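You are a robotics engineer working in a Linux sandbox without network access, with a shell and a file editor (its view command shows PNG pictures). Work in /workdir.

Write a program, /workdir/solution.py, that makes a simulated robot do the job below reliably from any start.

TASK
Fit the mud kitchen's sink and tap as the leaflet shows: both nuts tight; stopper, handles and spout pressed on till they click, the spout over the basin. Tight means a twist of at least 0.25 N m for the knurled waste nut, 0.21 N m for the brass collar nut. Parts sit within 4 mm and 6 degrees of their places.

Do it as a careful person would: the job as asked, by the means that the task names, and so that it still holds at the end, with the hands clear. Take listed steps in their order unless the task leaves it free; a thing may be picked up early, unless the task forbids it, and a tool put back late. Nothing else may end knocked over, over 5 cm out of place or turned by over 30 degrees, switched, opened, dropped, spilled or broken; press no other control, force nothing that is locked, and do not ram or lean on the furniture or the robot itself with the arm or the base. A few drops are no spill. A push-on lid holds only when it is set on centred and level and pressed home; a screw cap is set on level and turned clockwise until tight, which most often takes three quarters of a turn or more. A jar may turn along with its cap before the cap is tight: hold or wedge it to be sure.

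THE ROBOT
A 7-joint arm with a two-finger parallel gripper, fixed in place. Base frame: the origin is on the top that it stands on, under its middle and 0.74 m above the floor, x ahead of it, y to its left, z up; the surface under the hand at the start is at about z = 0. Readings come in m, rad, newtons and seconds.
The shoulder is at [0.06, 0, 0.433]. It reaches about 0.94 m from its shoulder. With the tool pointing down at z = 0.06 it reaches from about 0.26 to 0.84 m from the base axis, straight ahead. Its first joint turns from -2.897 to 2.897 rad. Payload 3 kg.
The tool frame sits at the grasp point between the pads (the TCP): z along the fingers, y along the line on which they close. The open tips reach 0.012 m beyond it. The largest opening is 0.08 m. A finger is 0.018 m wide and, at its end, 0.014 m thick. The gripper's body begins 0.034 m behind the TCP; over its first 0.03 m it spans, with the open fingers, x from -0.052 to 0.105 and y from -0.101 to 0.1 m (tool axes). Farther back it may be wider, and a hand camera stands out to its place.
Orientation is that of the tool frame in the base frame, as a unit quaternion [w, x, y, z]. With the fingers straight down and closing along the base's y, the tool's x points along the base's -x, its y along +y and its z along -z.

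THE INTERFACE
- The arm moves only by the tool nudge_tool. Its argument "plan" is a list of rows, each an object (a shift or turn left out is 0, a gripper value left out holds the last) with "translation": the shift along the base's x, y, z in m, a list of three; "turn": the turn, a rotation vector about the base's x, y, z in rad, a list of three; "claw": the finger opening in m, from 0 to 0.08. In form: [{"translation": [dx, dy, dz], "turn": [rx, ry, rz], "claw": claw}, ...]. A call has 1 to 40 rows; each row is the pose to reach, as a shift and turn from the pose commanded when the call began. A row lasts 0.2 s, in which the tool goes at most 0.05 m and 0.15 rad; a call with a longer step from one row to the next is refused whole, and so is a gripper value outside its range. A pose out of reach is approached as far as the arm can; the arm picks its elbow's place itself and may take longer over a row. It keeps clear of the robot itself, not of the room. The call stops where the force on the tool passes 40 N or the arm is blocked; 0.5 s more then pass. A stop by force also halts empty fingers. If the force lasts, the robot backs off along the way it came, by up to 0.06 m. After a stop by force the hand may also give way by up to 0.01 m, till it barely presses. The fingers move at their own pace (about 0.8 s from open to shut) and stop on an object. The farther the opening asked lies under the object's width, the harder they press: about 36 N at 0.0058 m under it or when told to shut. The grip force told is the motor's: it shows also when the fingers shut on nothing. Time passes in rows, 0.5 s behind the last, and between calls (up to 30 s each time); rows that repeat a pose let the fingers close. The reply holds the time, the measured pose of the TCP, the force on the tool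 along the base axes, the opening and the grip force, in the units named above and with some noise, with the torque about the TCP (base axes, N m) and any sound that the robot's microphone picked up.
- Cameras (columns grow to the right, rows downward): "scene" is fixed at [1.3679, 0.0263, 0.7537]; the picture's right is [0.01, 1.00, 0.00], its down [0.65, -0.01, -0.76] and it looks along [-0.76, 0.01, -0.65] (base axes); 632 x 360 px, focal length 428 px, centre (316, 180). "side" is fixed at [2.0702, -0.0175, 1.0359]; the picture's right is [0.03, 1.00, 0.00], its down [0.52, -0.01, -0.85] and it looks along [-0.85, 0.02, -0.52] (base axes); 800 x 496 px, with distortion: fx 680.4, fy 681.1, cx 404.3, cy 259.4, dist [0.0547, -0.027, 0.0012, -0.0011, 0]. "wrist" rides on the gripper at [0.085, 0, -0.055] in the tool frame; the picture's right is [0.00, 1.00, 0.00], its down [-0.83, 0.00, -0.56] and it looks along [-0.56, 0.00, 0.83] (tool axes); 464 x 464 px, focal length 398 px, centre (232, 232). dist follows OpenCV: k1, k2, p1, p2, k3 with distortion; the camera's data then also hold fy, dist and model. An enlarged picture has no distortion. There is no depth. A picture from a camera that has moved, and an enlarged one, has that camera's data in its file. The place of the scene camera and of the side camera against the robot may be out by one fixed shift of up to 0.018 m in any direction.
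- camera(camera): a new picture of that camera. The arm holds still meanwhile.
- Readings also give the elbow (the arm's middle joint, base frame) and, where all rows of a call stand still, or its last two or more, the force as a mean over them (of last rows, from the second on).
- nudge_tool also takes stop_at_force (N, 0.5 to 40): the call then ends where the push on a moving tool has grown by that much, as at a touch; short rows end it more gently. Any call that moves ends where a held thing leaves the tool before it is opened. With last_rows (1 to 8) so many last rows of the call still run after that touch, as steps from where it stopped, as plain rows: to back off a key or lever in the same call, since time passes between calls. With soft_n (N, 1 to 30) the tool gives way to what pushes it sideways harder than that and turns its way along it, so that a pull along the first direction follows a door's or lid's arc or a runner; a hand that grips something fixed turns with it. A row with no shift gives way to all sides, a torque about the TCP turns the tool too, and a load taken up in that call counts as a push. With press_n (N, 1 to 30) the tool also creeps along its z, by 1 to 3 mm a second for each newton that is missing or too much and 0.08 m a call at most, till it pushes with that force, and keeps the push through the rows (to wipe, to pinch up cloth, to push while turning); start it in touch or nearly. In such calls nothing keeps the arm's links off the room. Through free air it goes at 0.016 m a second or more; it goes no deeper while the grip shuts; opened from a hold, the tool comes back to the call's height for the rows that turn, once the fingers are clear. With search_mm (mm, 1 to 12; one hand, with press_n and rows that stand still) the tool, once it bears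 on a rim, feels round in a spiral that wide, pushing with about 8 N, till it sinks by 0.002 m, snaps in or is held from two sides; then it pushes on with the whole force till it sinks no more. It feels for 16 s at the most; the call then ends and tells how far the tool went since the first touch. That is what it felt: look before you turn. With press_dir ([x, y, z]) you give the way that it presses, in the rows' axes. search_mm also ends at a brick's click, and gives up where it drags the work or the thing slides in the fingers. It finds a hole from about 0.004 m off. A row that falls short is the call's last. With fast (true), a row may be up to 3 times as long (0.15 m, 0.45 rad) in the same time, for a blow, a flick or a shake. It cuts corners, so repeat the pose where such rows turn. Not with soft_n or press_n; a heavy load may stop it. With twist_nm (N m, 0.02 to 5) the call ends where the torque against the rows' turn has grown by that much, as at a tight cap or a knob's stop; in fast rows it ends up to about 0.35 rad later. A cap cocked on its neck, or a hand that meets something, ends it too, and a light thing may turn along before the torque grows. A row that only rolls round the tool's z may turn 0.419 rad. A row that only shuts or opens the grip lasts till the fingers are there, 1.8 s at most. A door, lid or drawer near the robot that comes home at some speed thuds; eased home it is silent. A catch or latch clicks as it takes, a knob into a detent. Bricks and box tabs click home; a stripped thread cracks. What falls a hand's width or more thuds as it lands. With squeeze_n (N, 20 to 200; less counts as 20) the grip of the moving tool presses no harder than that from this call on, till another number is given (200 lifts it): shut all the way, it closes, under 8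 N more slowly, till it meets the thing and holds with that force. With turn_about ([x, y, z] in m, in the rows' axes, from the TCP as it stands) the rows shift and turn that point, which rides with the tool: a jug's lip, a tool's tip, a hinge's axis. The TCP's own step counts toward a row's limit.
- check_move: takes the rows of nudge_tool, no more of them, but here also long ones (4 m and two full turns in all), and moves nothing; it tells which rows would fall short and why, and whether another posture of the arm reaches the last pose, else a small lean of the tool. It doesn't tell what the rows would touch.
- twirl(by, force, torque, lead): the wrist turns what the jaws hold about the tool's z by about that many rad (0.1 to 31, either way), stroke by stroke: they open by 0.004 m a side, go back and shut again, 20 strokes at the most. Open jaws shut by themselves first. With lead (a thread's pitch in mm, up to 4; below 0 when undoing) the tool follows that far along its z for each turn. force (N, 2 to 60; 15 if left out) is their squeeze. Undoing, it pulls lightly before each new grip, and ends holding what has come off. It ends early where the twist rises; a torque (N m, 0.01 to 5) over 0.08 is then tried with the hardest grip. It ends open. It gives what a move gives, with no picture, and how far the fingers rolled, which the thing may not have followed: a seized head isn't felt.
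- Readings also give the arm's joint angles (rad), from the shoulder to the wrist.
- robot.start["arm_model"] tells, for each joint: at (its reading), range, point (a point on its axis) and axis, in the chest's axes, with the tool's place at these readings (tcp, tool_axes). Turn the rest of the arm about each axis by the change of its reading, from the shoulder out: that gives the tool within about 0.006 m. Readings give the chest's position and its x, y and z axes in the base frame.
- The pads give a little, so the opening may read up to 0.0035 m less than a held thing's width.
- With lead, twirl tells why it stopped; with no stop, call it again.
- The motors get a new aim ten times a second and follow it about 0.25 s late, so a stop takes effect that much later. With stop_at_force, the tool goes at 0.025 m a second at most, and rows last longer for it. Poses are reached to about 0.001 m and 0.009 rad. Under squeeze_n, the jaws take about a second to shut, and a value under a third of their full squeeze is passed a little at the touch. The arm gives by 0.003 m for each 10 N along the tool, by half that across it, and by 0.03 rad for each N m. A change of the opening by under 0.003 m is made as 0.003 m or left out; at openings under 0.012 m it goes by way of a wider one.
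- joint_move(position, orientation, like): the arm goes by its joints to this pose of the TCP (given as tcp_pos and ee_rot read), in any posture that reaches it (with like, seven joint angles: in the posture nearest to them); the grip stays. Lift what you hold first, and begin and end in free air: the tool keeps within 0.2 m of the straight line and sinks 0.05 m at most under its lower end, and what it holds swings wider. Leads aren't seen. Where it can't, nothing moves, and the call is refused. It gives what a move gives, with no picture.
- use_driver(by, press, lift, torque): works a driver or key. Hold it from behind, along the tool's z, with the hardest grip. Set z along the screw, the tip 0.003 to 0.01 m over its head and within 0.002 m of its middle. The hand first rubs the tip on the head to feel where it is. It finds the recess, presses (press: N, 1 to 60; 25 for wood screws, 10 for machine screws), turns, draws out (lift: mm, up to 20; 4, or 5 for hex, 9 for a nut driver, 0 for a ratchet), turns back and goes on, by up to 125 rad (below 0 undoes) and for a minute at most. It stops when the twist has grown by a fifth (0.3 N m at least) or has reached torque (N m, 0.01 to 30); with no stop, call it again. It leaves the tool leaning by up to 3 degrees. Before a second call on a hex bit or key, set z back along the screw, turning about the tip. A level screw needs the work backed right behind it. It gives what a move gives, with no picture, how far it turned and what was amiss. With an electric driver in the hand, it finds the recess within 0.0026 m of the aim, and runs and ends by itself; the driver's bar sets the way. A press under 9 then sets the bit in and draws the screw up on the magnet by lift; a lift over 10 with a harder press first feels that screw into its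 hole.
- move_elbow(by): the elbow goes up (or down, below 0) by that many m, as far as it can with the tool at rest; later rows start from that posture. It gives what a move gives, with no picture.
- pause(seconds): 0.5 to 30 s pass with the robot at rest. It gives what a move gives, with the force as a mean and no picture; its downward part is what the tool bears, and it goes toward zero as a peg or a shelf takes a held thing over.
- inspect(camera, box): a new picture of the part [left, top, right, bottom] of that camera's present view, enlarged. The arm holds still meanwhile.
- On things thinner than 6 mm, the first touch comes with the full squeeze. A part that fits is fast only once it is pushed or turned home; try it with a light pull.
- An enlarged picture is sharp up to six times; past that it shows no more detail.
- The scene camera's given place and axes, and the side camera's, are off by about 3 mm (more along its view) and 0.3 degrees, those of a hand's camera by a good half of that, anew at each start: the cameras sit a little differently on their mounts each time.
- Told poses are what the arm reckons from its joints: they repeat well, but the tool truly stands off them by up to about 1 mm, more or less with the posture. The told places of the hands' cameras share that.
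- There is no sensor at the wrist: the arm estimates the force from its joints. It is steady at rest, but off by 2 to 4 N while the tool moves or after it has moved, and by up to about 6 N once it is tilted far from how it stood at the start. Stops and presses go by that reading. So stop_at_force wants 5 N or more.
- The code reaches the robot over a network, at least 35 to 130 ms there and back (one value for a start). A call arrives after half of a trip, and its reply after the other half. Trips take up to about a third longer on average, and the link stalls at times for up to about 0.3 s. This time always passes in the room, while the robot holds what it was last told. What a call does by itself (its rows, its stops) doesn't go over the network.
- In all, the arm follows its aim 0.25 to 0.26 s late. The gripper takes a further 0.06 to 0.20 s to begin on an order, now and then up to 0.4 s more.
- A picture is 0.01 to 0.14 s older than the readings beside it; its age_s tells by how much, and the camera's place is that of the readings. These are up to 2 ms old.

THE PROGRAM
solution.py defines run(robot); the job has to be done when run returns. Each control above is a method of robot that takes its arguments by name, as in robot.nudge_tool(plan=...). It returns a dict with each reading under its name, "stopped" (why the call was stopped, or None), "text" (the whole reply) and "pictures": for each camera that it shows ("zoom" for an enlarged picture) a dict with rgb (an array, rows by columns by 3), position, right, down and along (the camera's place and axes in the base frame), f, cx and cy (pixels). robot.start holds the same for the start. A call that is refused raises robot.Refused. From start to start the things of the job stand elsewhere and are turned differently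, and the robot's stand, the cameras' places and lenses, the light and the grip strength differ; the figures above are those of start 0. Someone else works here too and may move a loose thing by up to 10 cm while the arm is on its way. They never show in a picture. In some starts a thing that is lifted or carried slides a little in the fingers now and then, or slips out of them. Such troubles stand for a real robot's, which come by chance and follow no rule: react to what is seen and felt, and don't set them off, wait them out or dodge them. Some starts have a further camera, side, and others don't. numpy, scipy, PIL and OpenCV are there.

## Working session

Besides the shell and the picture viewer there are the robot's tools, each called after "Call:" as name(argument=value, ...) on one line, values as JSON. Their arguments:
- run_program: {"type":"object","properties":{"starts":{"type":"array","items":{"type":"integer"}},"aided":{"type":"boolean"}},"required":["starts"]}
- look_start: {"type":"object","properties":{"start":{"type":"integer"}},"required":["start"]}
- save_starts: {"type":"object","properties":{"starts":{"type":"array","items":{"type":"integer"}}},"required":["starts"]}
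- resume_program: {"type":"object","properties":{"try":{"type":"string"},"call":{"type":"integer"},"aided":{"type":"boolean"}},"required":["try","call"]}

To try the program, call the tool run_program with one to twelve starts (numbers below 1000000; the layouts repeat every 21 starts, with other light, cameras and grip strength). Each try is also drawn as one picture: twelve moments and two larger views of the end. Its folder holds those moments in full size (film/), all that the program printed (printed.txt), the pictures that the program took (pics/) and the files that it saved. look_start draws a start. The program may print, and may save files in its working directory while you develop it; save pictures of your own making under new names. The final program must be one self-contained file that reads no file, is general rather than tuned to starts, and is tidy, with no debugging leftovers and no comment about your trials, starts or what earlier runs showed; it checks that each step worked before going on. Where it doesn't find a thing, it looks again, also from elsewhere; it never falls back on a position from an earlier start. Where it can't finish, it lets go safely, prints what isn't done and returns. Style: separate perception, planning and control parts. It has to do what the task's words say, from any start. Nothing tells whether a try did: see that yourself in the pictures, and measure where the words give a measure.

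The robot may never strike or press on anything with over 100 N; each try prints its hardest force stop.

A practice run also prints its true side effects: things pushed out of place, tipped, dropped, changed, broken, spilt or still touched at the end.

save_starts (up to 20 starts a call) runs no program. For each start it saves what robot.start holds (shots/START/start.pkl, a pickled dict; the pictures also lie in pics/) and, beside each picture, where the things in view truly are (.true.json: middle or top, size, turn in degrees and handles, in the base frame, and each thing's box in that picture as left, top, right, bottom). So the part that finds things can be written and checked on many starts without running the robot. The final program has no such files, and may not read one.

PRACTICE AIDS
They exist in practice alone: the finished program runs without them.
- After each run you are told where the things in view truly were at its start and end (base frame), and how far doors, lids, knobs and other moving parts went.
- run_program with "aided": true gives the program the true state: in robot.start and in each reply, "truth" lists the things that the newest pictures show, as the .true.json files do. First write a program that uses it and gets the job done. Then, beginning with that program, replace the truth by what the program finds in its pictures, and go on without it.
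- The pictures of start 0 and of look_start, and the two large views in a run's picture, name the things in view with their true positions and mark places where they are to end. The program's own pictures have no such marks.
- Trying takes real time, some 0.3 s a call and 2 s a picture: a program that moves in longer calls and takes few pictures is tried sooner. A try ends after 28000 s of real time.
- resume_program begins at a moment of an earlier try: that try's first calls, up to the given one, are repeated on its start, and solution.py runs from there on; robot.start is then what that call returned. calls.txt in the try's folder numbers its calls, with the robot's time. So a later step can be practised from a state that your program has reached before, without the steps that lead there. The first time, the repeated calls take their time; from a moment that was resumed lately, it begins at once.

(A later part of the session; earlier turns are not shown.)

```bash
cd /workdir; cat src/h_job.py
```

```text
# ======================================================================================
# The job
# ======================================================================================

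ATTEMPTS = 16
TRIES_PER_GRIP = 2
TOUCH = 7                 # the growth of the force that counts as a touch
SNAG = 15                 # and as being caught
ROOM = 0.04               # the clearance at which the fingers and the elbow may move freely
FEELING_PUSH = 10         # with which a part that has missed its seat feels for it
RAKING_PUSH = 8
THREAD_LEAD = 1.5         # mm
TWIRLS = [3] + [10] * 12
HAND_ROOM = 4.5 * MM      # left between the turning hand and the basin's rim
PRESSES = (16, 24, 30, 34)
FIRM_PUSH = 28            # the most that a tight fit is pushed or pulled with
# Where along the gasket, the hand's yaw, the opening, and from which height to which (mm).
GASKET_PUSHES = ((0, np.pi / 2, 0.034, 135, 120.3), (0.032, 0, 0.004, 124, 112), (-0.032, 0, 0.004, 119, 112))
# How far a part may be off its expected pose at the first look before a grip, and at the second.
ON_TABLE = (0.006, 0.006, 0, 0, 0, 0.08), (0.002, 0.002, 0, 0, 0, 0.02)
ON_SEAT = (0.0012, 0.0012, 0.003, 0.03, 0.03, 0.1), (0.0005, 0.0005, 0.001, 0.01, 0.01, 0.02)
SURVEY_SPOTS = ((-0.08, -0.33), (-0.2, 0.0), (-0.06, 0.3))
SPARE_SPOTS = ((0.05, -0.35), (-0.22, -0.45), (-0.2, 0.3), (0.05, 0.35), (-0.1, 0.5))
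SEARCH_DISTANCES = (0.45, 0.36, 0.52)


class Fitter:
    def __init__(self, robot):
        self.hand, self.planner, self.scene = Hand(robot), Planner(robot.start), Scene()
        self.held = None          # the name of the part in the fingers
        self.grip = None          # the tool's pose in that part's frame
        self.first_grip = None    # what that was when the part was taken
        self.tries = 0            # how often the part has been brought to its seat in this grip

    # ---- moving and looking ----

    def travel(self, goal, opening=None):
        """Goes to the goal by a free way. The fingers narrow at once, and widen where there is room."""
        hand, planner = self.hand, self.planner
        hand.aim, solids = hand.tool, self.scene.solids(self.held)
        if opening is not None and opening < hand.opening:
            hand.fingers(opening)
        load = carry(inv(self.grip), SHAPES[self.held].skin()) if self.held else NO_LOAD
        skin = hand_skin(hand.opening, load if opening is None else hand_skin(opening))
        postures, gaps = planner.route(hand.aim, hand.joints, goal, skin, solids)
        tools = planner.arm.forward(postures)[0]
        tools[-1] = goal
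        roomy = np.flatnonzero(gaps >= ROOM)
        if not planner.is_followed(postures, solids):
            for index in hops(postures):
                if not hand.swing(tools[index], postures[index]):
                    hand.glide(tools[index])
        elif len(roomy):
            first, last = roomy[0] if opening is not None else 0, roomy[-1] + 1
            hand.follow(tools[:first], gaps)
            hand.follow(tools[first:last], gaps[first:], opening)
            if abs(hand.joints[2] - postures[last - 1, 2]) > 0.25:      # the elbow has drifted aside
                hand.swing(hand.aim, postures[last - 1])
            hand.follow(tools[last:], gaps[last:])
        else:
            hand.follow(tools, gaps)
        if opening is not None:
            hand.fingers(opening)

    def view(self, target, distance, bearing=None, slant=0.0):
        self.travel(self.planner.viewpoint(self.hand.aim, self.hand.mount, target, distance, self.scene.solids(),
                                           self.scene.screens(), bearing, slant), 0.08)
        return self.hand.look()

    def views(self, targets, *viewpoint):
        """Pictures of those of the targets that can be looked at."""
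        for target in targets:
            try:
                yield self.view(target, *viewpoint)
            except Trouble as trouble:
                print(f"a view is left out: {trouble}")

    def survey(self):
        """Finds the worktop, the leaflet and the parts, and calibrates the camera on the way."""
        scene, hand = self.scene, self.hand
        sweep = [radius * heading(np.radians(angle)) for radius in (0.52, 0.68)
                 for angle in (30, 0, -35, 60, -65, 95, -95)]
        worktop = next((frame for frame in map(find_worktop, self.views(sweep, 0.58)) if frame is not None), None)
        if worktop is None:
            raise Trouble("the worktop is not to be seen")
        scene.set_worktop(worktop)

        overview = list(self.views([spot(worktop, *at) for at in SURVEY_SPOTS], 0.56))
        leaflet, support = find_leaflet(overview, worktop)
        note("leaflet", support, leaflet)
        if support < 0.5:
            overview += self.views([spot(worktop, -0.25, y) for y in (-0.25, 0.25)], 0.62)
            leaflet, support = find_leaflet(overview, worktop)
        scene.others["leaflet"] = LEAFLET.solids_at(leaflet)
        scene.others["unexplored"] = [box((-2000, 2000), (-2000, 2000), (0, 135))]

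        middle = spot(worktop, -0.07, 0, DECK * MM)
        around = [self.view(middle, 0.27, yaw_of(worktop) + k * np.pi / 2, 0.55) for k in range(4)]
        worktop, hand.mount = calibrate(around + overview, worktop, hand.mount)
        note("calibrated", worktop, hand.mount)
        scene.set_worktop(worktop)

        missing = [name for name in PARTS if not scene.find_handed_out(name, overview)]
        for view in self.views([spot(worktop, *at) for at in SPARE_SPOTS if missing], 0.45):
            missing = [name for name in missing if not scene.find_handed_out(name, [view])]
            if not missing:
                break
        del scene.others["unexplored"]

    def search(self, name):
        """Looks for a part afresh: on its seat or in the basin if it was last there, then round
        where it was, then all over the table."""
        scene = self.scene
        scene.lose(name)
        near = [scene.last_seen[name] * (1, 1, 0)] if name in scene.last_seen else []
        if near and apart(near[0], place(scene.seat(name))) < 0.04 and self.inspect(name):
            return
        if near and apart(near[0], place(scene.worktop)) < 0.1 and self.look_into_basin(name):
            return
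        targets = near + [spot(scene.worktop, *at) for at in SURVEY_SPOTS + SPARE_SPOTS]
        if not any(self.sweep(name, targets, distance) for distance in SEARCH_DISTANCES):
            raise LookupError(f"the {name} is nowhere to be seen")

    def sweep(self, name, targets, distance):
        """Looks at one target after another and follows up whatever may be the part, until it is found."""
        examined = []
        for view in self.views(targets, distance):
            if name == "gasket":      # the board may have been moved, with the spout on it
                self.scene.find_handed_out("spout", [view])
            for lead in self.scene.leads(name, view)[:3]:
                if all(apart(lead, other) > 0.025 for other in examined):
                    examined.append(lead)
                    if self.examine(name, lead):
                        return True
        return False

    def examine(self, name, target):
        """Looks at a place from three sides, to see whether the part lies there and how."""
        distance, outward = 0.18 + 1.7 * SHAPES[name].ball[1], self.planner.arm.azimuth(target)
        views = []
        for turn in (-2, 0, 2):
            views += self.views([target], distance, outward + turn, 0.5)
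        return len(views) > 1 and self.scene.find_stray(name, target, views)

    def look_into_basin(self, name):
        """Steel on steel shows only by its edges."""
        scene = self.scene
        if name != "waste nut":
            return False
        floor = scene.seat("seal")
        view = self.view(place(floor), 0.25)
        scene.parts[name] = floor
        if not scene.confirm(name, [view], (0.004, 0.004, 0.002, 0.1, 0.1, 0), (0.045, 0.045, 0, 0, 0, 0)):
            del scene.parts[name]
        return name in scene.parts

    # ---- taking, carrying and letting go ----

    def take(self, name, planners):
        """Closes the fingers on a part, wherever it is by then, in the first grip that one of the
        planners finds. Returns which of them it was."""
        scene, hand, part = self.scene, self.hand, PARTS[name]
        for _ in range(4):
            plans = ((planner, planner(hand.aim, scene, name)) for planner in planners)
            planner, grip = next((plan for plan in plans if plan[1] is not None), (None, None))
            if grip is None:
                self.make_room(name)
                raise Trouble(f"the {name} could not be gripped where it lay")
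            far, near = ON_SEAT if scene.is_set_on(name) else ON_TABLE
            planned = scene.parts[name] @ grip
            try:
                self.travel(planned @ pose(-APPROACH * UP), part.opening * MM)
            except Trouble:
                self.planner.shunned.append(planned)
                raise
            if not scene.is_still_there(name, hand.look(), far):
                scene.lose(name)
                raise Trouble(f"the {name} is no longer where it was")
            tool = scene.parts[name] @ grip
            if norm(place(tool) - place(planned)) > 0.004:
                continue
            stopped = any(hand.line(tool @ pose(-back * UP), 0.005, stop_at_force=TOUCH + 3) for back in (0.04, 0))
            if stopped or not scene.is_still_there(name, hand.look(), near):
                self.planner.shunned.append(tool)
                hand.glide(tool @ pose(-APPROACH * UP), 0.008)
                continue
            if apart(place(scene.parts[name] @ grip), place(hand.tool)) > 1.2 * MM:
                hand.aim = hand.tool
                hand.glide(scene.parts[name] @ grip, 0.004)
            by_its_rim = name == "seal" and abs(grip[2, 1]) < 0.3
            hand.fingers(part.width * MM if by_its_rim else 0)
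            self.held, self.tries = name, 0
            self.grip = self.first_grip = settled(name, inv(scene.parts[name]) @ hand.tool)
            self.check_hold()
            return planner
        scene.lose(name)
        raise Trouble(f"the fingers do not get at the {name}")

    def make_room(self, name):
        """Moves aside a loose part that keeps the fingers from this one, or else this one."""
        scene, planner = self.scene, self.planner
        if scene.is_set_on(name):
            return scene.lose(name)
        for other in scene.neighbours(name):
            if planner.grip_to_set_down(self.hand.aim, scene, other) is not None:
                self.take(other, [planner.grip_to_set_down])
                self.hand.rise(LIFT)
                self.set_down()
                return self.search(other)
        self.rake(name)

    def rake(self, name):
        """Drags a loose part into the open with the fingertips."""
        scene, hand = self.scene, self.hand
        tools = self.planner.rake(scene, name)
        if tools:
            way = place(tools[1]) - place(tools[0])
            self.travel(shifted(tools[0], LIFT * UP), 0.004)
            hand.sink(LIFT + 3 * MM, TOUCH, 0.003)
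            hand.line(shifted(hand.aim, way), 0.003, press_n=RAKING_PUSH, press_dir=DOWNWARDS)
            hand.aim = hand.tool
            hand.rise(LIFT)
            scene.parts[name] = shifted(scene.parts[name], way)
        scene.lose(name)

    def check_hold(self, view=None):
        """Empty fingers shut. They are not shut on the soft seal's rim, so that it has to be seen."""
        name, frame = self.held, self.hand.tool @ inv(self.grip)
        self.scene.parts[name] = frame
        if self.hand.opening < 2 * MM or name == "seal" and view and colour_share(SHAPES[name], frame, view) < 0.25:
            self.held = None
            self.scene.lose(name)
            raise Trouble(f"the {name} is not in the fingers")

    def measure_hold(self):
        """Sees how the part sits in the fingers. Returns the picture."""
        name, view = self.held, self.hand.look()
        self.check_hold(view)
        if not any(self.scene.confirm_held(name, view, grip) for grip in (self.first_grip, self.grip)):
            raise Trouble(f"the {name} is not seen in the fingers")
        self.grip = inv(self.scene.parts[name]) @ view.tool
        return view

    def release(self, name):
        """Opens the fingers, if they hold the part, and draws them back."""
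        hand = self.hand
        if self.held:
            hand.ease()
            self.held, self.scene.parts[name] = None, hand.tool @ inv(self.grip)
            opening = min(PARTS[name].opening * MM, hand.opening + 0.03)
            if hand.opening < opening:
                sag = (opening - hand.opening) / 2 * abs(hand.aim[2, 1])
                hand.run([shifted(hand.aim, sag * UP)] * 4, opening)
            away = UP if name == "basin" else -hand.aim[:3, 2]
            if hand.line(shifted(hand.aim, 0.05 * away), 0.005, stop_at_force=SNAG):
                raise Trouble(f"the fingers are caught at the {name}")

    def set_down(self):
        """Sets the held part on a free spot of the table, as nearly upright as the grip allows."""
        name = self.held
        tool = self.planner.rest(self.scene, name, self.grip)
        if tool is None:
            raise Trouble(f"there is no room to set the {name} down")
        self.travel(shifted(tool, LIFT * UP))
        self.check_hold()
        self.set_down_here(LIFT + MM)

    def set_down_here(self, depth=0.4):
        name, hand = self.held, self.hand
        hand.sink(depth, TOUCH, 0.003)
        note("set down", name, unrest(name, hand.tool @ inv(self.grip)), tilt_of(hand.tool), hand.tool @ inv(self.grip) @ (0, 0, 0, 1))
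        self.release(name)
        self.scene.lose(name)

    def height(self, grip=None):
        """Of the held part's foot over the table, in mm."""
        return (inv(self.scene.worktop) @ self.hand.tool @ inv(self.grip if grip is None else grip))[2, 3] / MM

    def set_on(self, name):
        """Carries the held part over its seat, lines it up and lowers it until it rests."""
        scene, hand, part = self.scene, self.hand, PARTS[name]
        seat = self.planner.seat(hand.aim, scene, name, self.grip) if self.tries < TRIES_PER_GRIP else None
        if seat is None:
            self.set_down()
            raise Trouble(f"the {name} cannot be brought to its seat in this grip")
        self.tries += 1

        def tool_at(height):
            return shifted(seat, (height - part.set_on) * MM * UP) @ self.grip

        self.travel(tool_at(part.over + HOVER / MM))
        view = self.measure_hold()
        if name == "spout":       # it cannot be felt into its seat, as it would swing round in the fingers
            seat = shifted(seat, scene.seen_shift("collar nut", view))
        if self.planner.best_seat(hand.aim, scene, name, self.grip, [seat], -2 * MM) is None:
            raise Trouble(f"the {name} has moved in the fingers")
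        if hand.lower(tool_at(part.entry + 1.5), ((part.over - part.entry) * MM + HOVER) / 4.4, TOUCH):
            depth = (self.height() - part.set_on + (0 if name == "seal" else 7)) * MM
            if name == "basin":     # the outer finger has to stay above the deck
                depth = carry(hand.tool, hand_skin(hand.opening))[:, 2].min() - (DECK + 3) * MM
            depth = min(depth, headroom(hand.tool, scene.solids(name)) + MM)
            hand.sink(depth, TOUCH, np.clip(depth / 4, CREEP, 0.004))
        if self.height() > part.set_on + 3 and part.feeling:
            hand.feel_in(FEELING_PUSH, part.feeling)
        scene.parts[name] = hand.tool @ inv(self.grip)
        note("set on", name, self.height(), place(inv(seat) @ scene.parts[name]) / MM)
        if self.height() > part.set_on + 3 or max(self.height(), self.height(self.first_grip)) < part.seat[2] - 3:
            raise Trouble(f"the {name} does not go onto its seat")

    # ---- fixing ----

    def hold_upright(self, name):
        """Holds a part that is set on with the tool on its axis."""
        if not (self.held and is_upright(name, self.grip)):
            self.release(name)
            self.take(name, [self.planner.grip_to_fix])
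            if abs(self.hand.opening / MM - PARTS[name].width) > 4:
                self.release(name)
                self.scene.lose(name)
                raise Trouble(f"the {name} is not as wide in the fingers as it should be")
            self.hand.aim = self.hand.tool
            self.hand.line(self.true_to_seat(name, self.height()), 0.001, stop_at_force=SNAG)

    def true_to_seat(self, name, height):
        """The tool's pose that has the held part on the axis of its seat, at that height."""
        seat, period = self.scene.seat(name, height), SHAPES[name].period
        turn = yaw_of(inv(seat) @ self.hand.tool @ inv(self.grip))
        return seat @ level((0, 0, 0), turn - wrap(turn, period) if period else turn) @ self.grip

    def screw(self, name):
        """The hand follows the nut down its thread only as far as it has room."""
        part, hand = PARTS[name], self.hand
        self.hold_upright(name)
        if self.height() > part.seat[2] + 3.5:
            hand.press(part.preload)
            hand.ease()
            hand.rise(2 * MM)         # or the hand would drop when the jaws open
        for turn in TWIRLS:
            room = headroom(hand.tool, self.scene.solids(name)) - HAND_ROOM
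            if room < 0 and hand.opening / MM > part.width + 4:
                hand.rise(-room)
            stopped = hand.twirl(turn, part.torque, np.clip(room / MM * 2 * np.pi / turn, 0.05, THREAD_LEAD))
            if stopped:
                break
        note("screwed", name, self.height(), stopped)
        self.release(name)
        if "torque asked" not in str(stopped):
            self.scene.lose(name)
            raise Trouble(f"the {name} is not tight")

    def click(self, name):
        hand = self.hand
        self.hold_upright(name)
        for force in PRESSES:
            if not hand.clicks:
                hand.press(force)
                note("pressed", name, self.height(), force, hand.clicks)
        if not hand.clicks:           # it may be cocked
            hand.bear(FIRM_PUSH)
            hand.wriggle()
        self.release(name)
        if not hand.clicks:
            self.scene.lose(name)
            raise Trouble(f"the {name} has not clicked")

    def flatten(self, name):
        """The gasket is a tight fit. It is guided past the stems' shoulders by its middle and
        then pushed down with the fingertips: astride the post, and last on either side of it."""
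        scene, hand = self.scene, self.hand
        if self.held or scene.offset(name)[1] > 0.022:
            self.hold_upright(name)
            lowest = GASKET_PUSHES[0][-1] - self.grip[2, 3] / MM
            goal = self.true_to_seat(name, max(114, lowest))
            for _ in range(3):
                if hand.lower(goal, 0.002, FIRM_PUSH) or self.height() < 116:
                    break
                hand.wriggle()
            note("pushed", self.height())
            try:
                self.measure_hold()
            finally:                  # it would jam if it were pulled off again
                self.release(name)
            if scene.offset(name)[1] > 0.024 or scene.offset(name)[2] > 0.12:
                raise Trouble("the gasket sticks on the stems")
        for along, yaw, opening, start, end in GASKET_PUSHES:
            tools = [scene.seat(name, 175) @ hand_down((along, 0, 0), yaw + turn) for turn in (0, np.pi)]
            above = self.planner.nearest(hand.aim, tools, hand_skin(opening), scene.solids(name))
            self.travel(above, opening)
            hand.sink((175 - start) * MM, TOUCH, 0.005)
            hand.lower(shifted(above, (end - 175) * MM * UP), 0.003, FIRM_PUSH)
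            note("flatten", hand.tool[2, 3], hand.push)
            hand.glide(above, 0.012)
        scene.parts[name] = scene.seat(name)

    def centre(self, name):
        """Lets the basin drop in. If it lies on top of the drain, pushes it over from inside."""
        scene, hand = self.scene, self.hand
        if self.held:
            return self.release(name)
        way = place(scene.seat(name)) - place(scene.parts[name])
        frame = level(place(scene.worktop), np.arctan2(way[1], way[0]))
        tools = [frame @ hand_down((0.045, 0, 0.135), yaw) for yaw in (0, np.pi)]
        above = self.planner.nearest(hand.aim, tools, hand_skin(0.004), scene.solids())
        self.travel(above, 0.004)
        hand.sink(0.021, TOUCH)
        hand.line(shifted(hand.aim, 0.024 * frame[:3, 0]), 0.002, stop_at_force=12)
        hand.glide(above, 0.006)

    # ---- the steps ----

    def inspect(self, name):
        """Looks whether a part is on its seat, and how it sits there. One picture tells heights
        badly, so a part that does not seem to be home is looked at from a second side."""
        part, scene = PARTS[name], self.scene
        seat = scene.seat(name, (part.seat[2] + part.set_on) / 2)
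        distance = 0.3 if name in ("basin", "gasket", "bridge", "spout") else 0.2
        outward = self.planner.arm.azimuth(place(seat))
        bearing = outward + wrap(yaw_of(seat) + np.pi / 2 - outward, np.pi) if name == "spout" else None
        rise, tilt = ((part.set_on - part.seat[2]) / 2 + 3) * MM, max(0.05, 0.8 * part.askew)
        views = []
        for _ in range(2):
            views.append(self.view(spot(seat, z=SHAPES[name].top / 2), distance, bearing, 0.6))
            scene.parts[name], bearing = seat, bearing_of(views[0].tool) + np.pi
            seen = scene.confirm(name, views, (0.003, 0.003, 0.004, tilt, tilt, 0.05),
                                 (0.003, 0.003, rise, part.askew, part.askew, 0))
            note("inspect", name, scene.offset(name), seen, len(views))
            if seen and scene.is_home(name):
                break
        if not seen:
            scene.lose(name)
        return seen

    def attempt(self, name):
        """Fits the part. One that has fallen over or lies awkwardly is only set down properly.
        Returns whether the part is home."""
        scene, planner = self.scene, self.planner
        if self.held not in (None, name):
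            self.set_down()
        if name not in scene.parts:
            self.search(name)
        if not self.held and not scene.is_set_on(name):
            purpose = self.take(name, [planner.grip_to_set_on, planner.grip_to_set_down])
            taken_at = self.hand.aim
            self.hand.rise(LIFT)
            self.hand.clicks = 0
            if purpose == planner.grip_to_set_down:
                planner.shunned.append(taken_at)      # should the part stay behind, another grip is tried
                self.set_down()
                return False
            self.measure_hold()
        if self.held:
            self.set_on(name)
        getattr(self, PARTS[name].fixing)(name)
        return self.inspect(name) and scene.is_home(name)

    def install(self, name):
        troubled = False
        for _ in range(ATTEMPTS):
            try:
                if troubled:
                    self.recover()
                troubled = False
                if self.attempt(name):
                    return
            except Trouble as trouble:
                print(f"{trouble}; trying again")
                troubled = self.held is not None or not troubled
        raise Trouble(f"the {name} could not be fitted")

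    def recover(self):
        """Lifts the hand clear, letting go of what is fast. A part that sits badly in the fingers is set down."""
        name, hand = self.held, self.hand
        hand.yield_to_force()
        stopped = hand.line(shifted(hand.aim, LIFT * UP), 0.005, stop_at_force=FIRM_PUSH)
        if name and "force" in str(stopped):
            self.release(name)
            self.scene.lose(name)
        if self.held:
            try:
                self.measure_hold()
            except Trouble as trouble:
                print(trouble)
                if self.held:
                    self.set_down()

    def give_up(self):
        """Leaves the hand empty and clear of the work. A held part is set down on the table or,
        failing that, on whatever is under it."""
        for step in (self.recover, self.set_down, self.set_down_here):
            try:
                if self.held or step == self.recover:
                    step()
            except Trouble as trouble:
                print(trouble)


def run(robot):
    fitter, to_do = Fitter(robot), list(PARTS)
    try:
        fitter.survey()
        while to_do:
            fitter.install(to_do[0])
            print(f"the {to_do.pop(0)} is fitted")
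    except Exception as trouble:
        print(f"{trouble}; not done: {', '.join(to_do)}")
        fitter.give_up()
```

```bash
cd /workdir; cat src/g_control.py
```

```text
# ======================================================================================
# Control
# ======================================================================================

ARM_GIVE = 0.3 * MM       # along the tool, for each newton
CREEP = 0.7 * MM          # a step so short that a rigid contact gives no jolt
PRESS_STROKE = 6 * MM
DOWNWARDS = [0, 0, -1]


class Hand:
    """The robot's controls, in poses. `aim` is the pose that was last commanded."""

    def __init__(self, robot):
        self.robot = robot
        self.reading = robot.start
        self.aim = self.tool
        picture = robot.start["pictures"]["wrist"]
        axes = Rotation.from_matrix(np.c_[picture["right"], picture["down"], picture["along"]])
        self.mount = inv(self.tool) @ pose(picture["position"], axes.as_rotvec())
        self.clicks = 0

    @property
    def tool(self):
        return tool_pose(self.reading)

    @property
    def joints(self):
        return np.array(self.reading["joint angles"])

    @property
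    def opening(self):
        return self.reading["gripper_width"]

    @property
    def push(self):
        """The force that the tool bears on with, along the fingers."""
        return -self.tool[:3, 2] @ self.reading["wrist_force"]

    def call(self, control, **arguments):
        try:
            self.reading = getattr(self.robot, control)(**arguments)
        except self.robot.Refused as refusal:
            raise Trouble(f"{control} was refused: {refusal}") from None
        self.clicks += any(sound in str(self.reading.get("heard", "")) for sound in ("snap", "click"))
        return self.reading["stopped"]

    def look(self):
        self.call("pause", seconds=0.5)
        return View(self.robot.camera(camera="wrist")["pictures"]["wrist"], self.tool, self.opening, self.mount)

    def rows(self, tools, claw=None):
        grip = {} if claw is None else {"claw": float(claw)}
        return [{"translation": (place(tool) - place(self.aim)).tolist(),
                 "turn": turn_between(self.aim, tool).tolist(), **grip} for tool in tools]

    def run(self, tools, claw=None, **options):
        """Runs through the poses, one row each. Returns why it was stopped, if it was."""
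        tools = list(tools)
        while tools:
            count = 1
            while count < min(40, len(tools)) and norm(turn_between(self.aim, tools[count])) < 2.6:
                count += 1
            stopped = self.call("nudge_tool", plan=self.rows(tools[:count], claw), **options)
            self.aim, tools = tools[count - 1], tools[count:]
            if stopped or "out of reach" in self.reading["text"]:
                self.aim = self.tool
                return stopped or "out of reach"
        return None

    def line(self, goal, step, claw=None, **options):
        """Goes straight to the goal, by at most that step in each row."""
        count = max(norm(place(goal) - place(self.aim)) / step, norm(turn_between(self.aim, goal)) / 0.08)
        shares = np.linspace(0, 1, 2 + int(count))[1:]
        return self.run([blend(self.aim, goal, share) for share in shares], claw, **options)

    def glide(self, goal, step=0.015, claw=None):
        """A straight move through air that is known to be free."""
        stopped = self.line(goal, step, claw)
        if stopped:
            raise Trouble(f"a move was stopped: {stopped}")

    def follow(self, tools, gaps, claw=None):
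        """Follows a planned route, the more slowly the nearer it passes things."""
        steps = np.clip(0.008 + 0.45 * gaps, 0.01, 0.04)
        rows, last = [], self.aim
        for tool, ahead, step in zip(tools, tools[1:], steps):
            if norm(place(ahead) - place(last)) > step or norm(turn_between(last, ahead)) > 3.2 * step:
                rows.append(tool)
                last = tool
        stopped = self.run(rows + list(tools[-1:]), claw)
        if stopped:
            raise Trouble(f"a move was stopped: {stopped}")

    def swing(self, goal, joints):
        """Goes by the joints to the goal, into the given posture. Returns False if the robot declines."""
        x, y, z, w = Rotation.from_matrix(goal[:3, :3]).as_quat().tolist()
        try:
            stopped = self.call("joint_move", position=place(goal).tolist(), orientation=[w, x, y, z],
                                like=joints.tolist())
        except Trouble:
            return False
        self.aim = self.tool if stopped else goal
        if stopped:
            raise Trouble(f"a move was stopped: {stopped}")
        return True

    def lower(self, goal, step, force):
        """Goes down step by step until the tool is at the goal, taking out the arm's sideways
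        error on the way. Returns False if it meets that force first."""
        for _ in range(40):
            way = place(goal) - place(self.tool)
            if way[2] > -0.7 * MM:
                return True
            change = np.r_[0.6 * way[:2], max(way[2], -step), 0.6 * turn_between(self.tool, goal)]
            if self.line(moved(self.aim, pose(place(self.aim)), change), 0.004, stop_at_force=force):
                return False
            if self.push > force + 2:
                return False
        return False

    def sink(self, depth, force, step=0.004):
        """Goes straight down by the depth, or until the force grows by that much."""
        return self.line(shifted(self.aim, -depth * UP), step, stop_at_force=force)

    def rise(self, height):
        self.glide(shifted(self.aim, height * UP), 0.008)

    def fingers(self, opening):
        if abs(opening - self.opening) > MM or opening == 0:
            self.run([self.aim] * 4, opening)

    def press(self, force):
        """Creeps on along the fingers until it meets that force, and lets up again."""
        self.line(self.aim @ pose((ARM_GIVE * force + PRESS_STROKE) * UP), CREEP,
                  stop_at_force=max(5.0, float(force - self.push)))

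    def bear(self, force):
        """Keeps up a push along the fingers."""
        self.ease()
        self.run([self.aim] * 8, press_n=force)
        self.aim = self.tool

    def wriggle(self):
        """Keeps the push but stirs the tool, so that a part slips past an edge that it has caught on."""
        middle = shifted(self.aim, ARM_GIVE / 2 * np.multiply(self.reading["wrist_force"], (1, 1, 0)))
        stirs = [(*1.5 * MM * heading(angle), 0, 0, 0.03 * np.sin(1.5 * angle))
                 for angle in np.linspace(0, 4 * np.pi, 24)]
        self.run([moved(middle, pose(place(middle)), stir) for stir in stirs] + [middle])

    def feel_in(self, force, width):
        """Bears down on a rim and feels round, within that many mm, for the place where the part sinks."""
        self.run([self.aim] * 4, press_n=force, search_mm=width, press_dir=DOWNWARDS)
        self.aim = self.tool

    def yield_to_force(self):
        """Moves with whatever presses on the tool."""
        for _ in range(4):
            force = np.array(self.reading["wrist_force"])
            if norm(force) > 10:
                self.run([shifted(self.aim, 0.4 * ARM_GIVE * force)] * 2)

    def ease(self):
        """Takes back the push along the fingers, so that they can open without a jolt."""
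        for _ in range(4):
            if self.push > 6:
                self.run([self.aim @ pose(-0.8 * ARM_GIVE * (self.push - 2) * UP)] * 2)
        self.aim = self.tool

    def twirl(self, turn, torque, lead):
        """Turns a nut down its thread. Returns why it was stopped, if it was."""
        stopped = self.call("twirl", by=turn, force=15, torque=torque, lead=float(lead))
        self.aim = self.tool
        return stopped
```

```bash
cd /workdir; ls runs/070_start20; sed -n '405,450p' runs/070_start20/calls.txt | cut -c1-260; cat runs/070_start20/printed.txt; grep -n "spout" src/b_world.py | head -20
```

```text
calls.txt
film
film.png
pics
printed.txt
solution.py
405 961.4 s camera
406 963.6 s nudge_tool
407 965.2 s nudge_tool
408 966.4 s pause
409 966.5 s camera
410 972.6 s nudge_tool
411 974.0 s joint_move
412 975.6 s nudge_tool
413 976.7 s pause
414 976.9 s camera
415 978.5 s nudge_tool
416 979.3 s nudge_tool
417 980.1 s nudge_tool
418 981.0 s nudge_tool
419 983.0 s nudge_tool
420 984.5 s nudge_tool
421 987.1 s nudge_tool
422 996.2 s nudge_tool
423 1000.5 s nudge_tool
424 1002.0 s joint_move
425 1002.8 s nudge_tool
426 1004.0 s pause
427 1004.1 s camera
428 1005.9 s nudge_tool
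429 1008.1 s nudge_tool
430 1009.2 s pause
431 1009.3 s camera
432 1011.7 s nudge_tool
433 1013.1 s nudge_tool
434 1015.0 s nudge_tool
435 1017.9 s nudge_tool
436 1019.9 s nudge_tool
437 1023.2 s nudge_tool
438 1024.3 s pause
439 1024.4 s camera
440 1030.0 s nudge_tool
441 1031.8 s nudge_tool
442 1033.1 s joint_move
443 1034.2 s pause
444 1034.3 s camera
the basin is fitted
the seal is fitted
the waste nut is fitted
the stopper is fitted
the gasket is fitted
the bridge is fitted
the collar nut is fitted
the red handle is fitted
the blue handle is fitted
the spout is fitted
49:def spout_shape():
76:    "spout": spout_shape(),
83:# The seal is handed out on a wooden rest, the gasket and the spout on a wooden board.
84:REST_HEIGHT = {"seal": 0.0154, "gasket": 0.020, "spout": 0.0104}
87:SPOUT_ON_BOARD = pose((-0.081, -0.028, REST_HEIGHT["spout"]), (0, 0.03, 0))
89:    BOARD + SHAPES["spout"].solids_at(SPOUT_ON_BOARD),
90:    [frame_edges((-105, 105), (-50, 50), 10)] + SHAPES["spout"].edges_at(SPOUT_ON_BOARD),
153:    "spout": Part((STEM_LINE, 0, 134.5), 151, 151, 136, 83, 50, 15, "click", feeling=0),
```

```bash
cd /workdir; cat > solution.py <<'EOF'
import numpy as np
def show(tag, r):
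    print(tag, np.round(r["tcp_pos"], 4), np.round(r["wrist_force"], 1), r["gripper_width"], "| heard:", r.get("heard"), "| stopped:", r.get("stopped"))
def run(robot):
    print(robot.start["text"][:1200])
    show("start", robot.start)
    show("rest", robot.pause(seconds=0.5))
    if robot.start["gripper_width"] > 0.03:
        return
    for k in range(5):
        show("up", robot.nudge_tool(plan=[{"translation": [0, 0, 0.0015]}] * 3))
    for k in range(9):
        r = robot.nudge_tool(plan=[{"translation": [0, 0, -0.0015]}] * 3)
        show("down", r)
        if r["wrist_force"][2] > 30:
            break
EOF
```

```text
(no output)
```

Call:
resume_program(try="070_start20", call=434)

```text
start 20: the program ran to its end; ended at 1016 s after 1 calls; force stops 0; side effects: none; picture: runs/071_start20/film.png
truly, at the start (base frame, m): small steel basin middle [0.473, -0.749, 0.031], turned 93.0 degrees; red waste seal middle [0.324, -0.679, 0.018], turned 78.0 degrees; black tap gasket middle [0.333, -0.105, 0.023], turned 93.0 degrees; chrome tap bridge middle [0.419, -0.064, 0.01], turned 94.0 degrees; knurled waste nut middle [0.2, -0.692, 0.009], turned 85.0 degrees; black sink stopper middle [0.33, -0.792, 0.015], turned 104.0 degrees; brass collar nut middle [0.424, -0.198, 0.007], turned 114.0 degrees; red tap handle middle [0.519, -0.106, 0.013], turned 79.0 degrees; blue tap handle middle [0.512, 0.048, 0.013], turned 131.0 degrees; swan neck spout middle [0.281, -0.048, 0.069], turned 3.0 degrees
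truly, at the end (base frame, m): small steel basin middle [0.434, -0.399, 0.067], turned 96.0 degrees; red waste seal middle [0.434, -0.4, 0.041], turned 144.0 degrees; black tap gasket middle [0.298, -0.401, 0.097], turned 89.0 degrees; chrome tap bridge middle [0.298, -0.399, 0.109], turned 90.0 degrees; knurled waste nut middle [0.434, -0.4, 0.052], turned 25.0 degrees; black sink stopper middle [0.434, -0.4, 0.069], turned 127.0 degrees; brass collar nut middle [0.298, -0.4, 0.126], turned -40.0 degrees; red tap handle middle [0.298, -0.458, 0.135], turned 0.0 degrees; blue tap handle middle [0.298, -0.342, 0.135], turned 90.0 degrees; swan neck spout middle [0.342, -0.4, 0.193], turned 90.0 degrees; leaflet middle [0.012, -0.386, 0.133], turned 92.0 degrees; ribbed seal rest middle [0.315, -0.684, 0.008], turned 74.0 degrees; tap parts board middle [0.31, -0.086, 0.015], turned 93.0 degrees
clock: 1015.0
tcp_pos: [0.2992, -0.4005, 0.2168]
ee_rot: [0.002, 0.001, 1.0, -0.001]
wrist_force: [-0.6, -0.7, -0.7]
mean force: [-0.61, -0.7, -0.63]
moment: [-0.02, -0.06, 0.02]
gripper_width: 0.046
grasp_force: 0.0
joint angles: [-0.993, 0.166, -0.038, 2.515, 0.019, 0.457, -1.045]
elbow: [0.1302, -0.1138, 0.7309]
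joints allow a turn about the tool's z of: [3.84, -3.316]
chest position: [-0.0001, -0.0, 0.433]
chest axes: [[1.0, 0.0, 0.0], [0.0, 1.0, 0.0], [0.0, 0.0, 1.0]]
start [ 0.2992 -0.4005  0.2168] [-0.6 -0.7 -0.7] 0.046 | heard: None | stopped: None
rest [ 0.2992 -0.4005  0.2169] [-0.6 -0.7 -0.6] 0.046 | heard: None | stopped: None
```

```bash
cd /workdir; cp dev/final.py solution.py; ls runs | tail -2; cat runs/$(ls runs | tail -1)/printed.txt
```

```text
070_start68
071_start20
clock: 1015.0
tcp_pos: [0.2992, -0.4005, 0.2168]
ee_rot: [0.002, 0.001, 1.0, -0.001]
wrist_force: [-0.6, -0.7, -0.7]
mean force: [-0.61, -0.7, -0.63]
moment: [-0.02, -0.06, 0.02]
gripper_width: 0.046
grasp_force: 0.0
joint angles: [-0.993, 0.166, -0.038, 2.515, 0.019, 0.457, -1.045]
elbow: [0.1302, -0.1138, 0.7309]
joints allow a turn about the tool's z of: [3.84, -3.316]
chest position: [-0.0001, -0.0, 0.433]
chest axes: [[1.0, 0.0, 0.0], [0.0, 1.0, 0.0], [0.0, 0.0, 1.0]]
start [ 0.2992 -0.4005  0.2168] [-0.6 -0.7 -0.7] 0.046 | heard: None | stopped: None
rest [ 0.2992 -0.4005  0.2169] [-0.6 -0.7 -0.6] 0.046 | heard: None | stopped: None
```

```bash
cd /workdir; cat > solution.py <<'EOF'
import numpy as np
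def show(tag, r):
    print(tag, np.round(r["tcp_pos"], 4), np.round(r["wrist_force"], 1), r["gripper_width"], "| heard:", r.get("heard"), "| stopped:", r.get("stopped"))
def run(robot):
    print(robot.start["text"][:1200])
    show("start", robot.start)
    show("rest", robot.pause(seconds=0.5))
    if robot.start["gripper_width"] > 0.03:
        return
    for k in range(4):
        r = robot.nudge_tool(plan=[{"translation": [0, 0, 0.001]}] * 3)
        show("up", r)
        if r["wrist_force"][2] < -7:
            break
    for k in range(14):
        r = robot.nudge_tool(plan=[{"translation": [0, 0, -0.0012]}] * 3)
        show("down", r)
        if r["wrist_force"][2] > 30:
            break
    for k in range(8):
        r = robot.nudge_tool(plan=[{"translation": [0, 0, 0.0012]}] * 3)
        show("up", r)
        if r["wrist_force"][2] < 3:
            break
    show("open", robot.nudge_tool(plan=[{"claw": 0.046}] * 4))
    robot.nudge_tool(plan=[{"translation": [0, 0, 0.01 * k]} for k in range(1, 6)])
EOF
```

```text
(no output)
```

Call:
resume_program(try="070_start20", call=433)

```text
start 20: the program ran to its end; ended at 1050 s after 29 calls; force stops 0; side effects: none; picture: runs/072_start20/film.png
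truly, at the start (base frame, m): small steel basin middle [0.473, -0.749, 0.031], turned 93.0 degrees; red waste seal middle [0.324, -0.679, 0.018], turned 78.0 degrees; black tap gasket middle [0.333, -0.105, 0.023], turned 93.0 degrees; chrome tap bridge middle [0.419, -0.064, 0.01], turned 94.0 degrees; knurled waste nut middle [0.2, -0.692, 0.009], turned 85.0 degrees; black sink stopper middle [0.33, -0.792, 0.015], turned 104.0 degrees; brass collar nut middle [0.424, -0.198, 0.007], turned 114.0 degrees; red tap handle middle [0.519, -0.106, 0.013], turned 79.0 degrees; blue tap handle middle [0.512, 0.048, 0.013], turned 131.0 degrees; swan neck spout middle [0.281, -0.048, 0.069], turned 3.0 degrees
truly, at the end (base frame, m): small steel basin middle [0.434, -0.399, 0.067], turned 96.0 degrees; red waste seal middle [0.434, -0.4, 0.041], turned 144.0 degrees; black tap gasket middle [0.298, -0.401, 0.097], turned 89.0 degrees; chrome tap bridge middle [0.298, -0.399, 0.109], turned 90.0 degrees; knurled waste nut middle [0.434, -0.4, 0.052], turned 25.0 degrees; black sink stopper middle [0.434, -0.4, 0.069], turned 127.0 degrees; brass collar nut middle [0.298, -0.4, 0.126], turned -40.0 degrees; red tap handle middle [0.298, -0.458, 0.135], turned 0.0 degrees; blue tap handle middle [0.298, -0.342, 0.135], turned 90.0 degrees; swan neck spout middle [0.339, -0.4, 0.193], turned 89.0 degrees; leaflet middle [0.012, -0.386, 0.133], turned 92.0 degrees; ribbed seal rest middle [0.315, -0.684, 0.008], turned 74.0 degrees; tap parts board middle [0.31, -0.086, 0.015], turned 93.0 degrees
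[-0.0001, -0.0, 0.433]
chest axes: [[1.0, 0.0, 0.0], [0.0, 1.0, 0.0], [0.0, 0.0, 1.0]]
start [ 0.3005 -0.4     0.2169] [ 3.2 -0.7  0.3] 0.016 | heard: None | stopped: None
rest [ 0.3002 -0.4     0.2169] [ 2.4 -0.9  0.3] 0.016 | heard: None | stopped: None
up [ 0.2999 -0.3998  0.2177] [ 2.5 -1.2  0.1] 0.016 | heard: None | stopped: None
up [ 0.2995 -0.3999  0.2184] [ 2.7 -1.6 -0.6] 0.016 | heard: None | stopped: None
up [ 0.2996 -0.3999  0.2193] [ 0.7 -1.4 -1. ] 0.016 | heard: None | stopped: None
up [ 0.2997 -0.3997  0.2208] [ 0.2 -0.7 -0.1] 0.016 | heard: None | stopped: None
down [ 0.2998 -0.3997  0.2197] [ 0.2 -0.5 -1.5] 0.016 | heard: None | stopped: None
down [ 0.2998 -0.4     0.2185] [-0.5 -0.4 -1. ] 0.016 | heard: None | stopped: None
down [ 0.3001 -0.3998  0.2171] [-1.2 -0.4 -0.4] 0.016 | heard: None | stopped: None
down [ 0.2998 -0.3996  0.2159] [-0.6 -0.4  0.5] 0.016 | heard: None | stopped: None
down [ 0.2999 -0.3997  0.215 ] [-0.7 -0.1  0.5] 0.016 | heard: None | stopped: None
down [ 0.3    -0.3998  0.2148] [-0.6  0.1  3.3] 0.016 | heard: None | stopped: None
down [ 0.2998 -0.4     0.2147] [-0.7  0.2  5.3] 0.016 | heard: None | stopped: None
down [ 0.2997 -0.4002  0.2146] [-0.7  0.5  7.7] 0.016 | heard: None | stopped: None
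down [ 0.2997 -0.4005  0.2144] [-0.6  0.9  9.8] 0.016 | heard: None | stopped: None
down [ 0.2984 -0.4003  0.2134] [-5.6  3.9 13.3] 0.016 | heard: snap | stopped: None
down [ 0.2984 -0.4003  0.2134] [-6.3  5.3 16. ] 0.016 | heard: None | stopped: None
down [ 0.2984 -0.4003  0.2134] [-6.8  6.3 18.6] 0.016 | heard: None | stopped: None
down [ 0.2984 -0.4003  0.2133] [-6.9  6.6 21.1] 0.016 | heard: None | stopped: None
down [ 0.2984 -0.4003  0.2133] [-5.4  6.6 22.8] 0.016 | heard: None | stopped: None
up [ 0.2984 -0.4003  0.2133] [-5.   5.9 20.2] 0.016 | heard: None | stopped: None
up [ 0.2984 -0.4003  0.2133] [-4.4  5.  17.7] 0.016 | heard: None | stopped: None
up [ 0.2984 -0.4003  0.2132] [-3.9  4.2 15.1] 0.016 | heard: None | stopped: None
up [ 0.2984 -0.4003  0.2132] [-3.4  3.2 12.6] 0.016 | heard: None | stopped: None
up [ 0.2984 -0.4003  0.2132] [-4.9  3.   8.5] 0.016 | heard: None | stopped: None
up [ 0.2984 -0.4003  0.2132] [-4.1  1.8  6.1] 0.016 | heard: None | stopped: None
up [ 0.2984 -0.4003  0.2133] [-3.5  0.9  3.6] 0.016 | heard: None | stopped: None
up [ 0.2984 -0.4003  0.2133] [-3.1  0.1  1.1] 0.016 | heard: None | stopped: None
open [ 0.2996 -0.4006  0.2134] [ 0.1 -0.3 -1. ] 0.046 | heard: None | stopped: None
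```

```bash
cd /workdir; cp dev/final.py solution.py; cat dev/mk.sh; cat dev/r1.py; sed -n 125,160p src/b_world.py
```

```text
cd /workdir; sh dev/build.sh; cat dev/prog.py dev/harness.py dev/$1.py > solution.py; python -c "import ast;ast.parse(open('solution.py').read())"
_run=run
_inst=Fitter.install
def _install(s,name): say('=====',name); _inst(s,name)
Fitter.install=_install
def body(tap): _run(tap)
def run(robot): devrun(robot,body)
class Part:
    """Where a part belongs and how it is held, in mm. Heights are those of its foot."""
    seat: tuple               # its place at the end, in the worktop's frame
    over: float               # the top of what it goes over or into
    entry: float              # where the close fit begins
    set_on: float             # how far down it goes without force
    grip: float               # the TCP's height above its foot
    opening: float            # of the fingers before they shut on it
    width: float              # that the fingers read when they hold it
    fixing: str = "release"
    turn: float = 0.0         # of its seat against the worktop
    torque: float = 0.0       # N m, with a margin over what counts as tight
    preload: float = 10.0     # the push that brings a nut down to its thread
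    feeling: float = 3.0      # how widely it may be felt into its seat
    cant: float = 0.0         # it goes in tipped away from the fingers by this angle
    askew: float = 0.0        # the angle at which it may hang until the next part takes it down


PARTS = {
    "basin": Part((0, 0, 36), DECK, 63, 59, 46.5, 45, 4.5, "centre", feeling=0, cant=0.1),
    "seal": Part((0, 0, 38.5), 51, 51, 50, 13, 65, 43.4, feeling=0, askew=0.25),
    "waste nut": Part((0, 0, 43), 51, 52, 51, 21, 62, 44, "screw", torque=0.35, preload=26),
    "stopper": Part((0, 0, 54), 61, 61, 55.5, 27, 48, 14.5, "click"),
    "gasket": Part((STEM_LINE, 0, DECK), 151, 135, 132, 6, 56, 37, "flatten", np.pi / 2, feeling=0),
    "bridge": Part((STEM_LINE, 0, 99), 151, 135, 99, 23, 60, 37.5, turn=np.pi / 2),
    "collar nut": Part((STEM_LINE, 0, 119), 151, 135, 128, 14, 50, 30.5, "screw", torque=0.3),
    "red handle": Part((STEM_LINE, STEMS[0], 122), 134, 134, 123.5, 20, 60, 32, "click"),
    "blue handle": Part((STEM_LINE, STEMS[1], 122), 134, 134, 123.5, 20, 60, 32, "click"),
    "spout": Part((STEM_LINE, 0, 134.5), 151, 151, 136, 83, 50, 15, "click", feeling=0),
}

PLATES = ("gasket", "bridge")

TABLE = box((-2000, 2000), (-2000, 2000), (-50, 0))
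ROBOT_STAND = [box((-210, 149), (-130, 221), (66, 103)), drum(85, (0, 520), at=(60, 0)),
               drum(38, (0, 1200), at=(-170, 170))]
```

```bash
cd /workdir; cmp solution.py dev/final.py && echo same; cat dev/harness.py; ls runs/068_start56; grep -rhoi "heard[^|]*" runs/06*/printed.txt runs/06*/*.log runs/06*/*.txt 2>/dev/null | sed 's/[0-9.]\+//g' | cut -c1-60 | sort | uniq -c | sort -rn | head -20
```

```text
same


import pickle as _pk
def say(*a):
    with open('say.txt','a') as f: print(*a,file=f)
np.set_printoptions(precision=3,suppress=True,linewidth=220)
class Tap:
    """records every call; replays an earlier record first if given"""
    def __init__(s,robot,replay=None,upto=0):
        s.r=robot; s.Refused=robot.Refused if robot else RuntimeError; s.log=[]; s.old=[]; s.start=robot.start if robot else None
        if replay:
            d=_pk.load(open(replay,'rb')); s.start=d['start']; s.old=d['calls'][:upto]
    def __getattr__(s,name):
        def f(**k):
            n=len(s.log)
            if n<len(s.old):
                nm,k0,r=s.old[n]
                assert nm==name,(n,nm,name)
                k=k0
            else:
                try: r=getattr(s.r,name)(**k)
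                except s.Refused as e: r=e
            s.log.append((name,k,r))
            if isinstance(r,Exception): say(n+1,name,'REFUSED',r); raise r
            if 'tcp_pos' in r and name!='pause':
                known=('clock','tcp_pos','ee_rot','wrist_force','moment','gripper_width','grasp_force','joint angles','elbow','chest position','chest axes',"joints allow a turn about the tool's z of",'mean force','stops so far')
                extra=[l[:160] for l in r['text'].split('\n') if l.split(':')[0] not in known]
                say('  ',n+1,name[:5],len(k.get('plan',[])),{a:b for a,b in k.items() if a not in('plan','like','position','orientation')} or '','t%.0f'%r['clock'],np.round(np.array(r['tcp_pos'])*1e3,1),'F',r['wrist_force'],'w',r['gripper_width'],'q3 %.2f q5 %.2f'%(r['joint angles'][2],r['joint angles'][4]),*extra)
            return r
        return f
    def save(s): _pk.dump(dict(start=s.start,calls=s.log),open('calls.pkl','wb'))
NOTES=[]; TAP=[None]
def _p(f): return np.round(place(f)*1e3,1)
def note(kind,*a):
    n=len(TAP[0].log) if TAP[0] else 0
    if kind=='confirm':
        name,sup,col,f,old,pivot,vs=a; R=(old if pivot is None else pivot)[:3,:3]
        NOTES.append((n,name,f,[v.camera for v in vs]))
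        say('*',n,'confirm',name,'sup %.2f col %.2f'%(sup,col),_p(f),'d',np.round((place(f)-place(old))@R*1e3,1),'r',np.round(turn_between(old,f)@R,3))
    elif kind=='search': say('*',n,'search',a[0],'%.2f'%a[1],None if a[2] is None else (_p(a[2]),round(float(np.degrees(yaw_of(a[2]))))))
    elif kind=='stray':
        nm,m,f,vs=a
        if f is not None: NOTES.append((n,nm,f,[v.camera for v in vs])); say('*',n,'stray',nm,'%.2f'%m,'mid',np.round(spot(f,*SHAPES[nm].ball[0])*1e3,1),'tilt %.0f'%np.degrees(np.arccos(np.clip(f[2,2],-1,1))),TRUTH(nm))
        else: say('*',n,'stray',nm,'none',TRUTH(nm))
    elif kind=='local': NOTES.append((n,'worktop',a[1],[a[3].camera])); say('*',n,'local %.2f'%a[0],np.round(place(inv(a[2])@a[1])*1e3,2))
    elif kind=='calibrated': say('*',n,'W',_p(a[0]),np.degrees(turn_between(np.eye(4),a[0])),'mount',_p(a[1])); NOTES.append((n,'calib',a[0],a[1]))
    elif kind=='leaflet': say('*',n,'leaflet %.2f'%a[0],_p(a[1]))
    else: say('*',n,kind,*[np.round(x,4) if isinstance(x,(float,tuple,np.ndarray)) else x for x in a])
def devrun(robot,body,replay=None,upto=0):
    import traceback,time,builtins
    tap=TAP[0]=Tap(robot,replay,upto); t=time.time()
    globals()['print']=lambda *a,**k: builtins.print(*a,**k) if k else say('#',*a)
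    try: body(tap)
    except Exception: say(traceback.format_exc())
    finally:
        say('real time %.0f'%(time.time()-t)); tap.save(); _pk.dump(NOTES,open('notes.pkl','wb'))

def resumed(tap,done):
    """survey from the record, then go on from the present state"""
    f=Fitter(tap); f.survey(); tap.old=[]; f.hand.reading=tap.r.start; f.hand.aim=f.hand.tool
    for n in done: f.scene.parts[n]=f.scene.seat(n)
    return f

TN={'basin':'small steel basin','seal':'red waste seal','waste nut':'knurled waste nut','stopper':'black sink stopper','gasket':'black tap gasket','bridge':'chrome tap bridge','collar nut':'brass collar nut','red handle':'red tap handle','blue handle':'blue tap handle','spout':'swan neck spout'}
def TRUTH(nm):
    for _,_,r in TAP[0].log[::-1][:3]:
        tt=r.get('truth') if isinstance(r,dict) else None
        if tt:
            tt=tt['things'] if isinstance(tt,dict) else tt
            e=[x for x in tt if x['name']==TN[nm]]
            if e: return 'true %s tilt %s'%(np.round(np.array(e[0]['centre'])*1e3).tolist(),e[0]['tilt'])
    return ''

def hand_now(tap,rec):
    """a Hand for a resumed run"""
    now=tap.start; tap.start=_pk.load(open(rec,'rb'))['start']; h=Hand(tap); h.reading=now; h.aim=h.tool; return h
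calls.pkl
calls.txt
film
film.png
notes.pkl
pics
printed.txt
say.txt
solution.py
    129 heard: snap stopped in row : the force on the tool changed b
      3 heard: snap stopped in row : it sank and bears again, or is 
      2 heard: thud stopped in row : the held thing left the tool; t
      1 heard: snap stopped in row : the force on the tool passed it
      1 heard: snap
```

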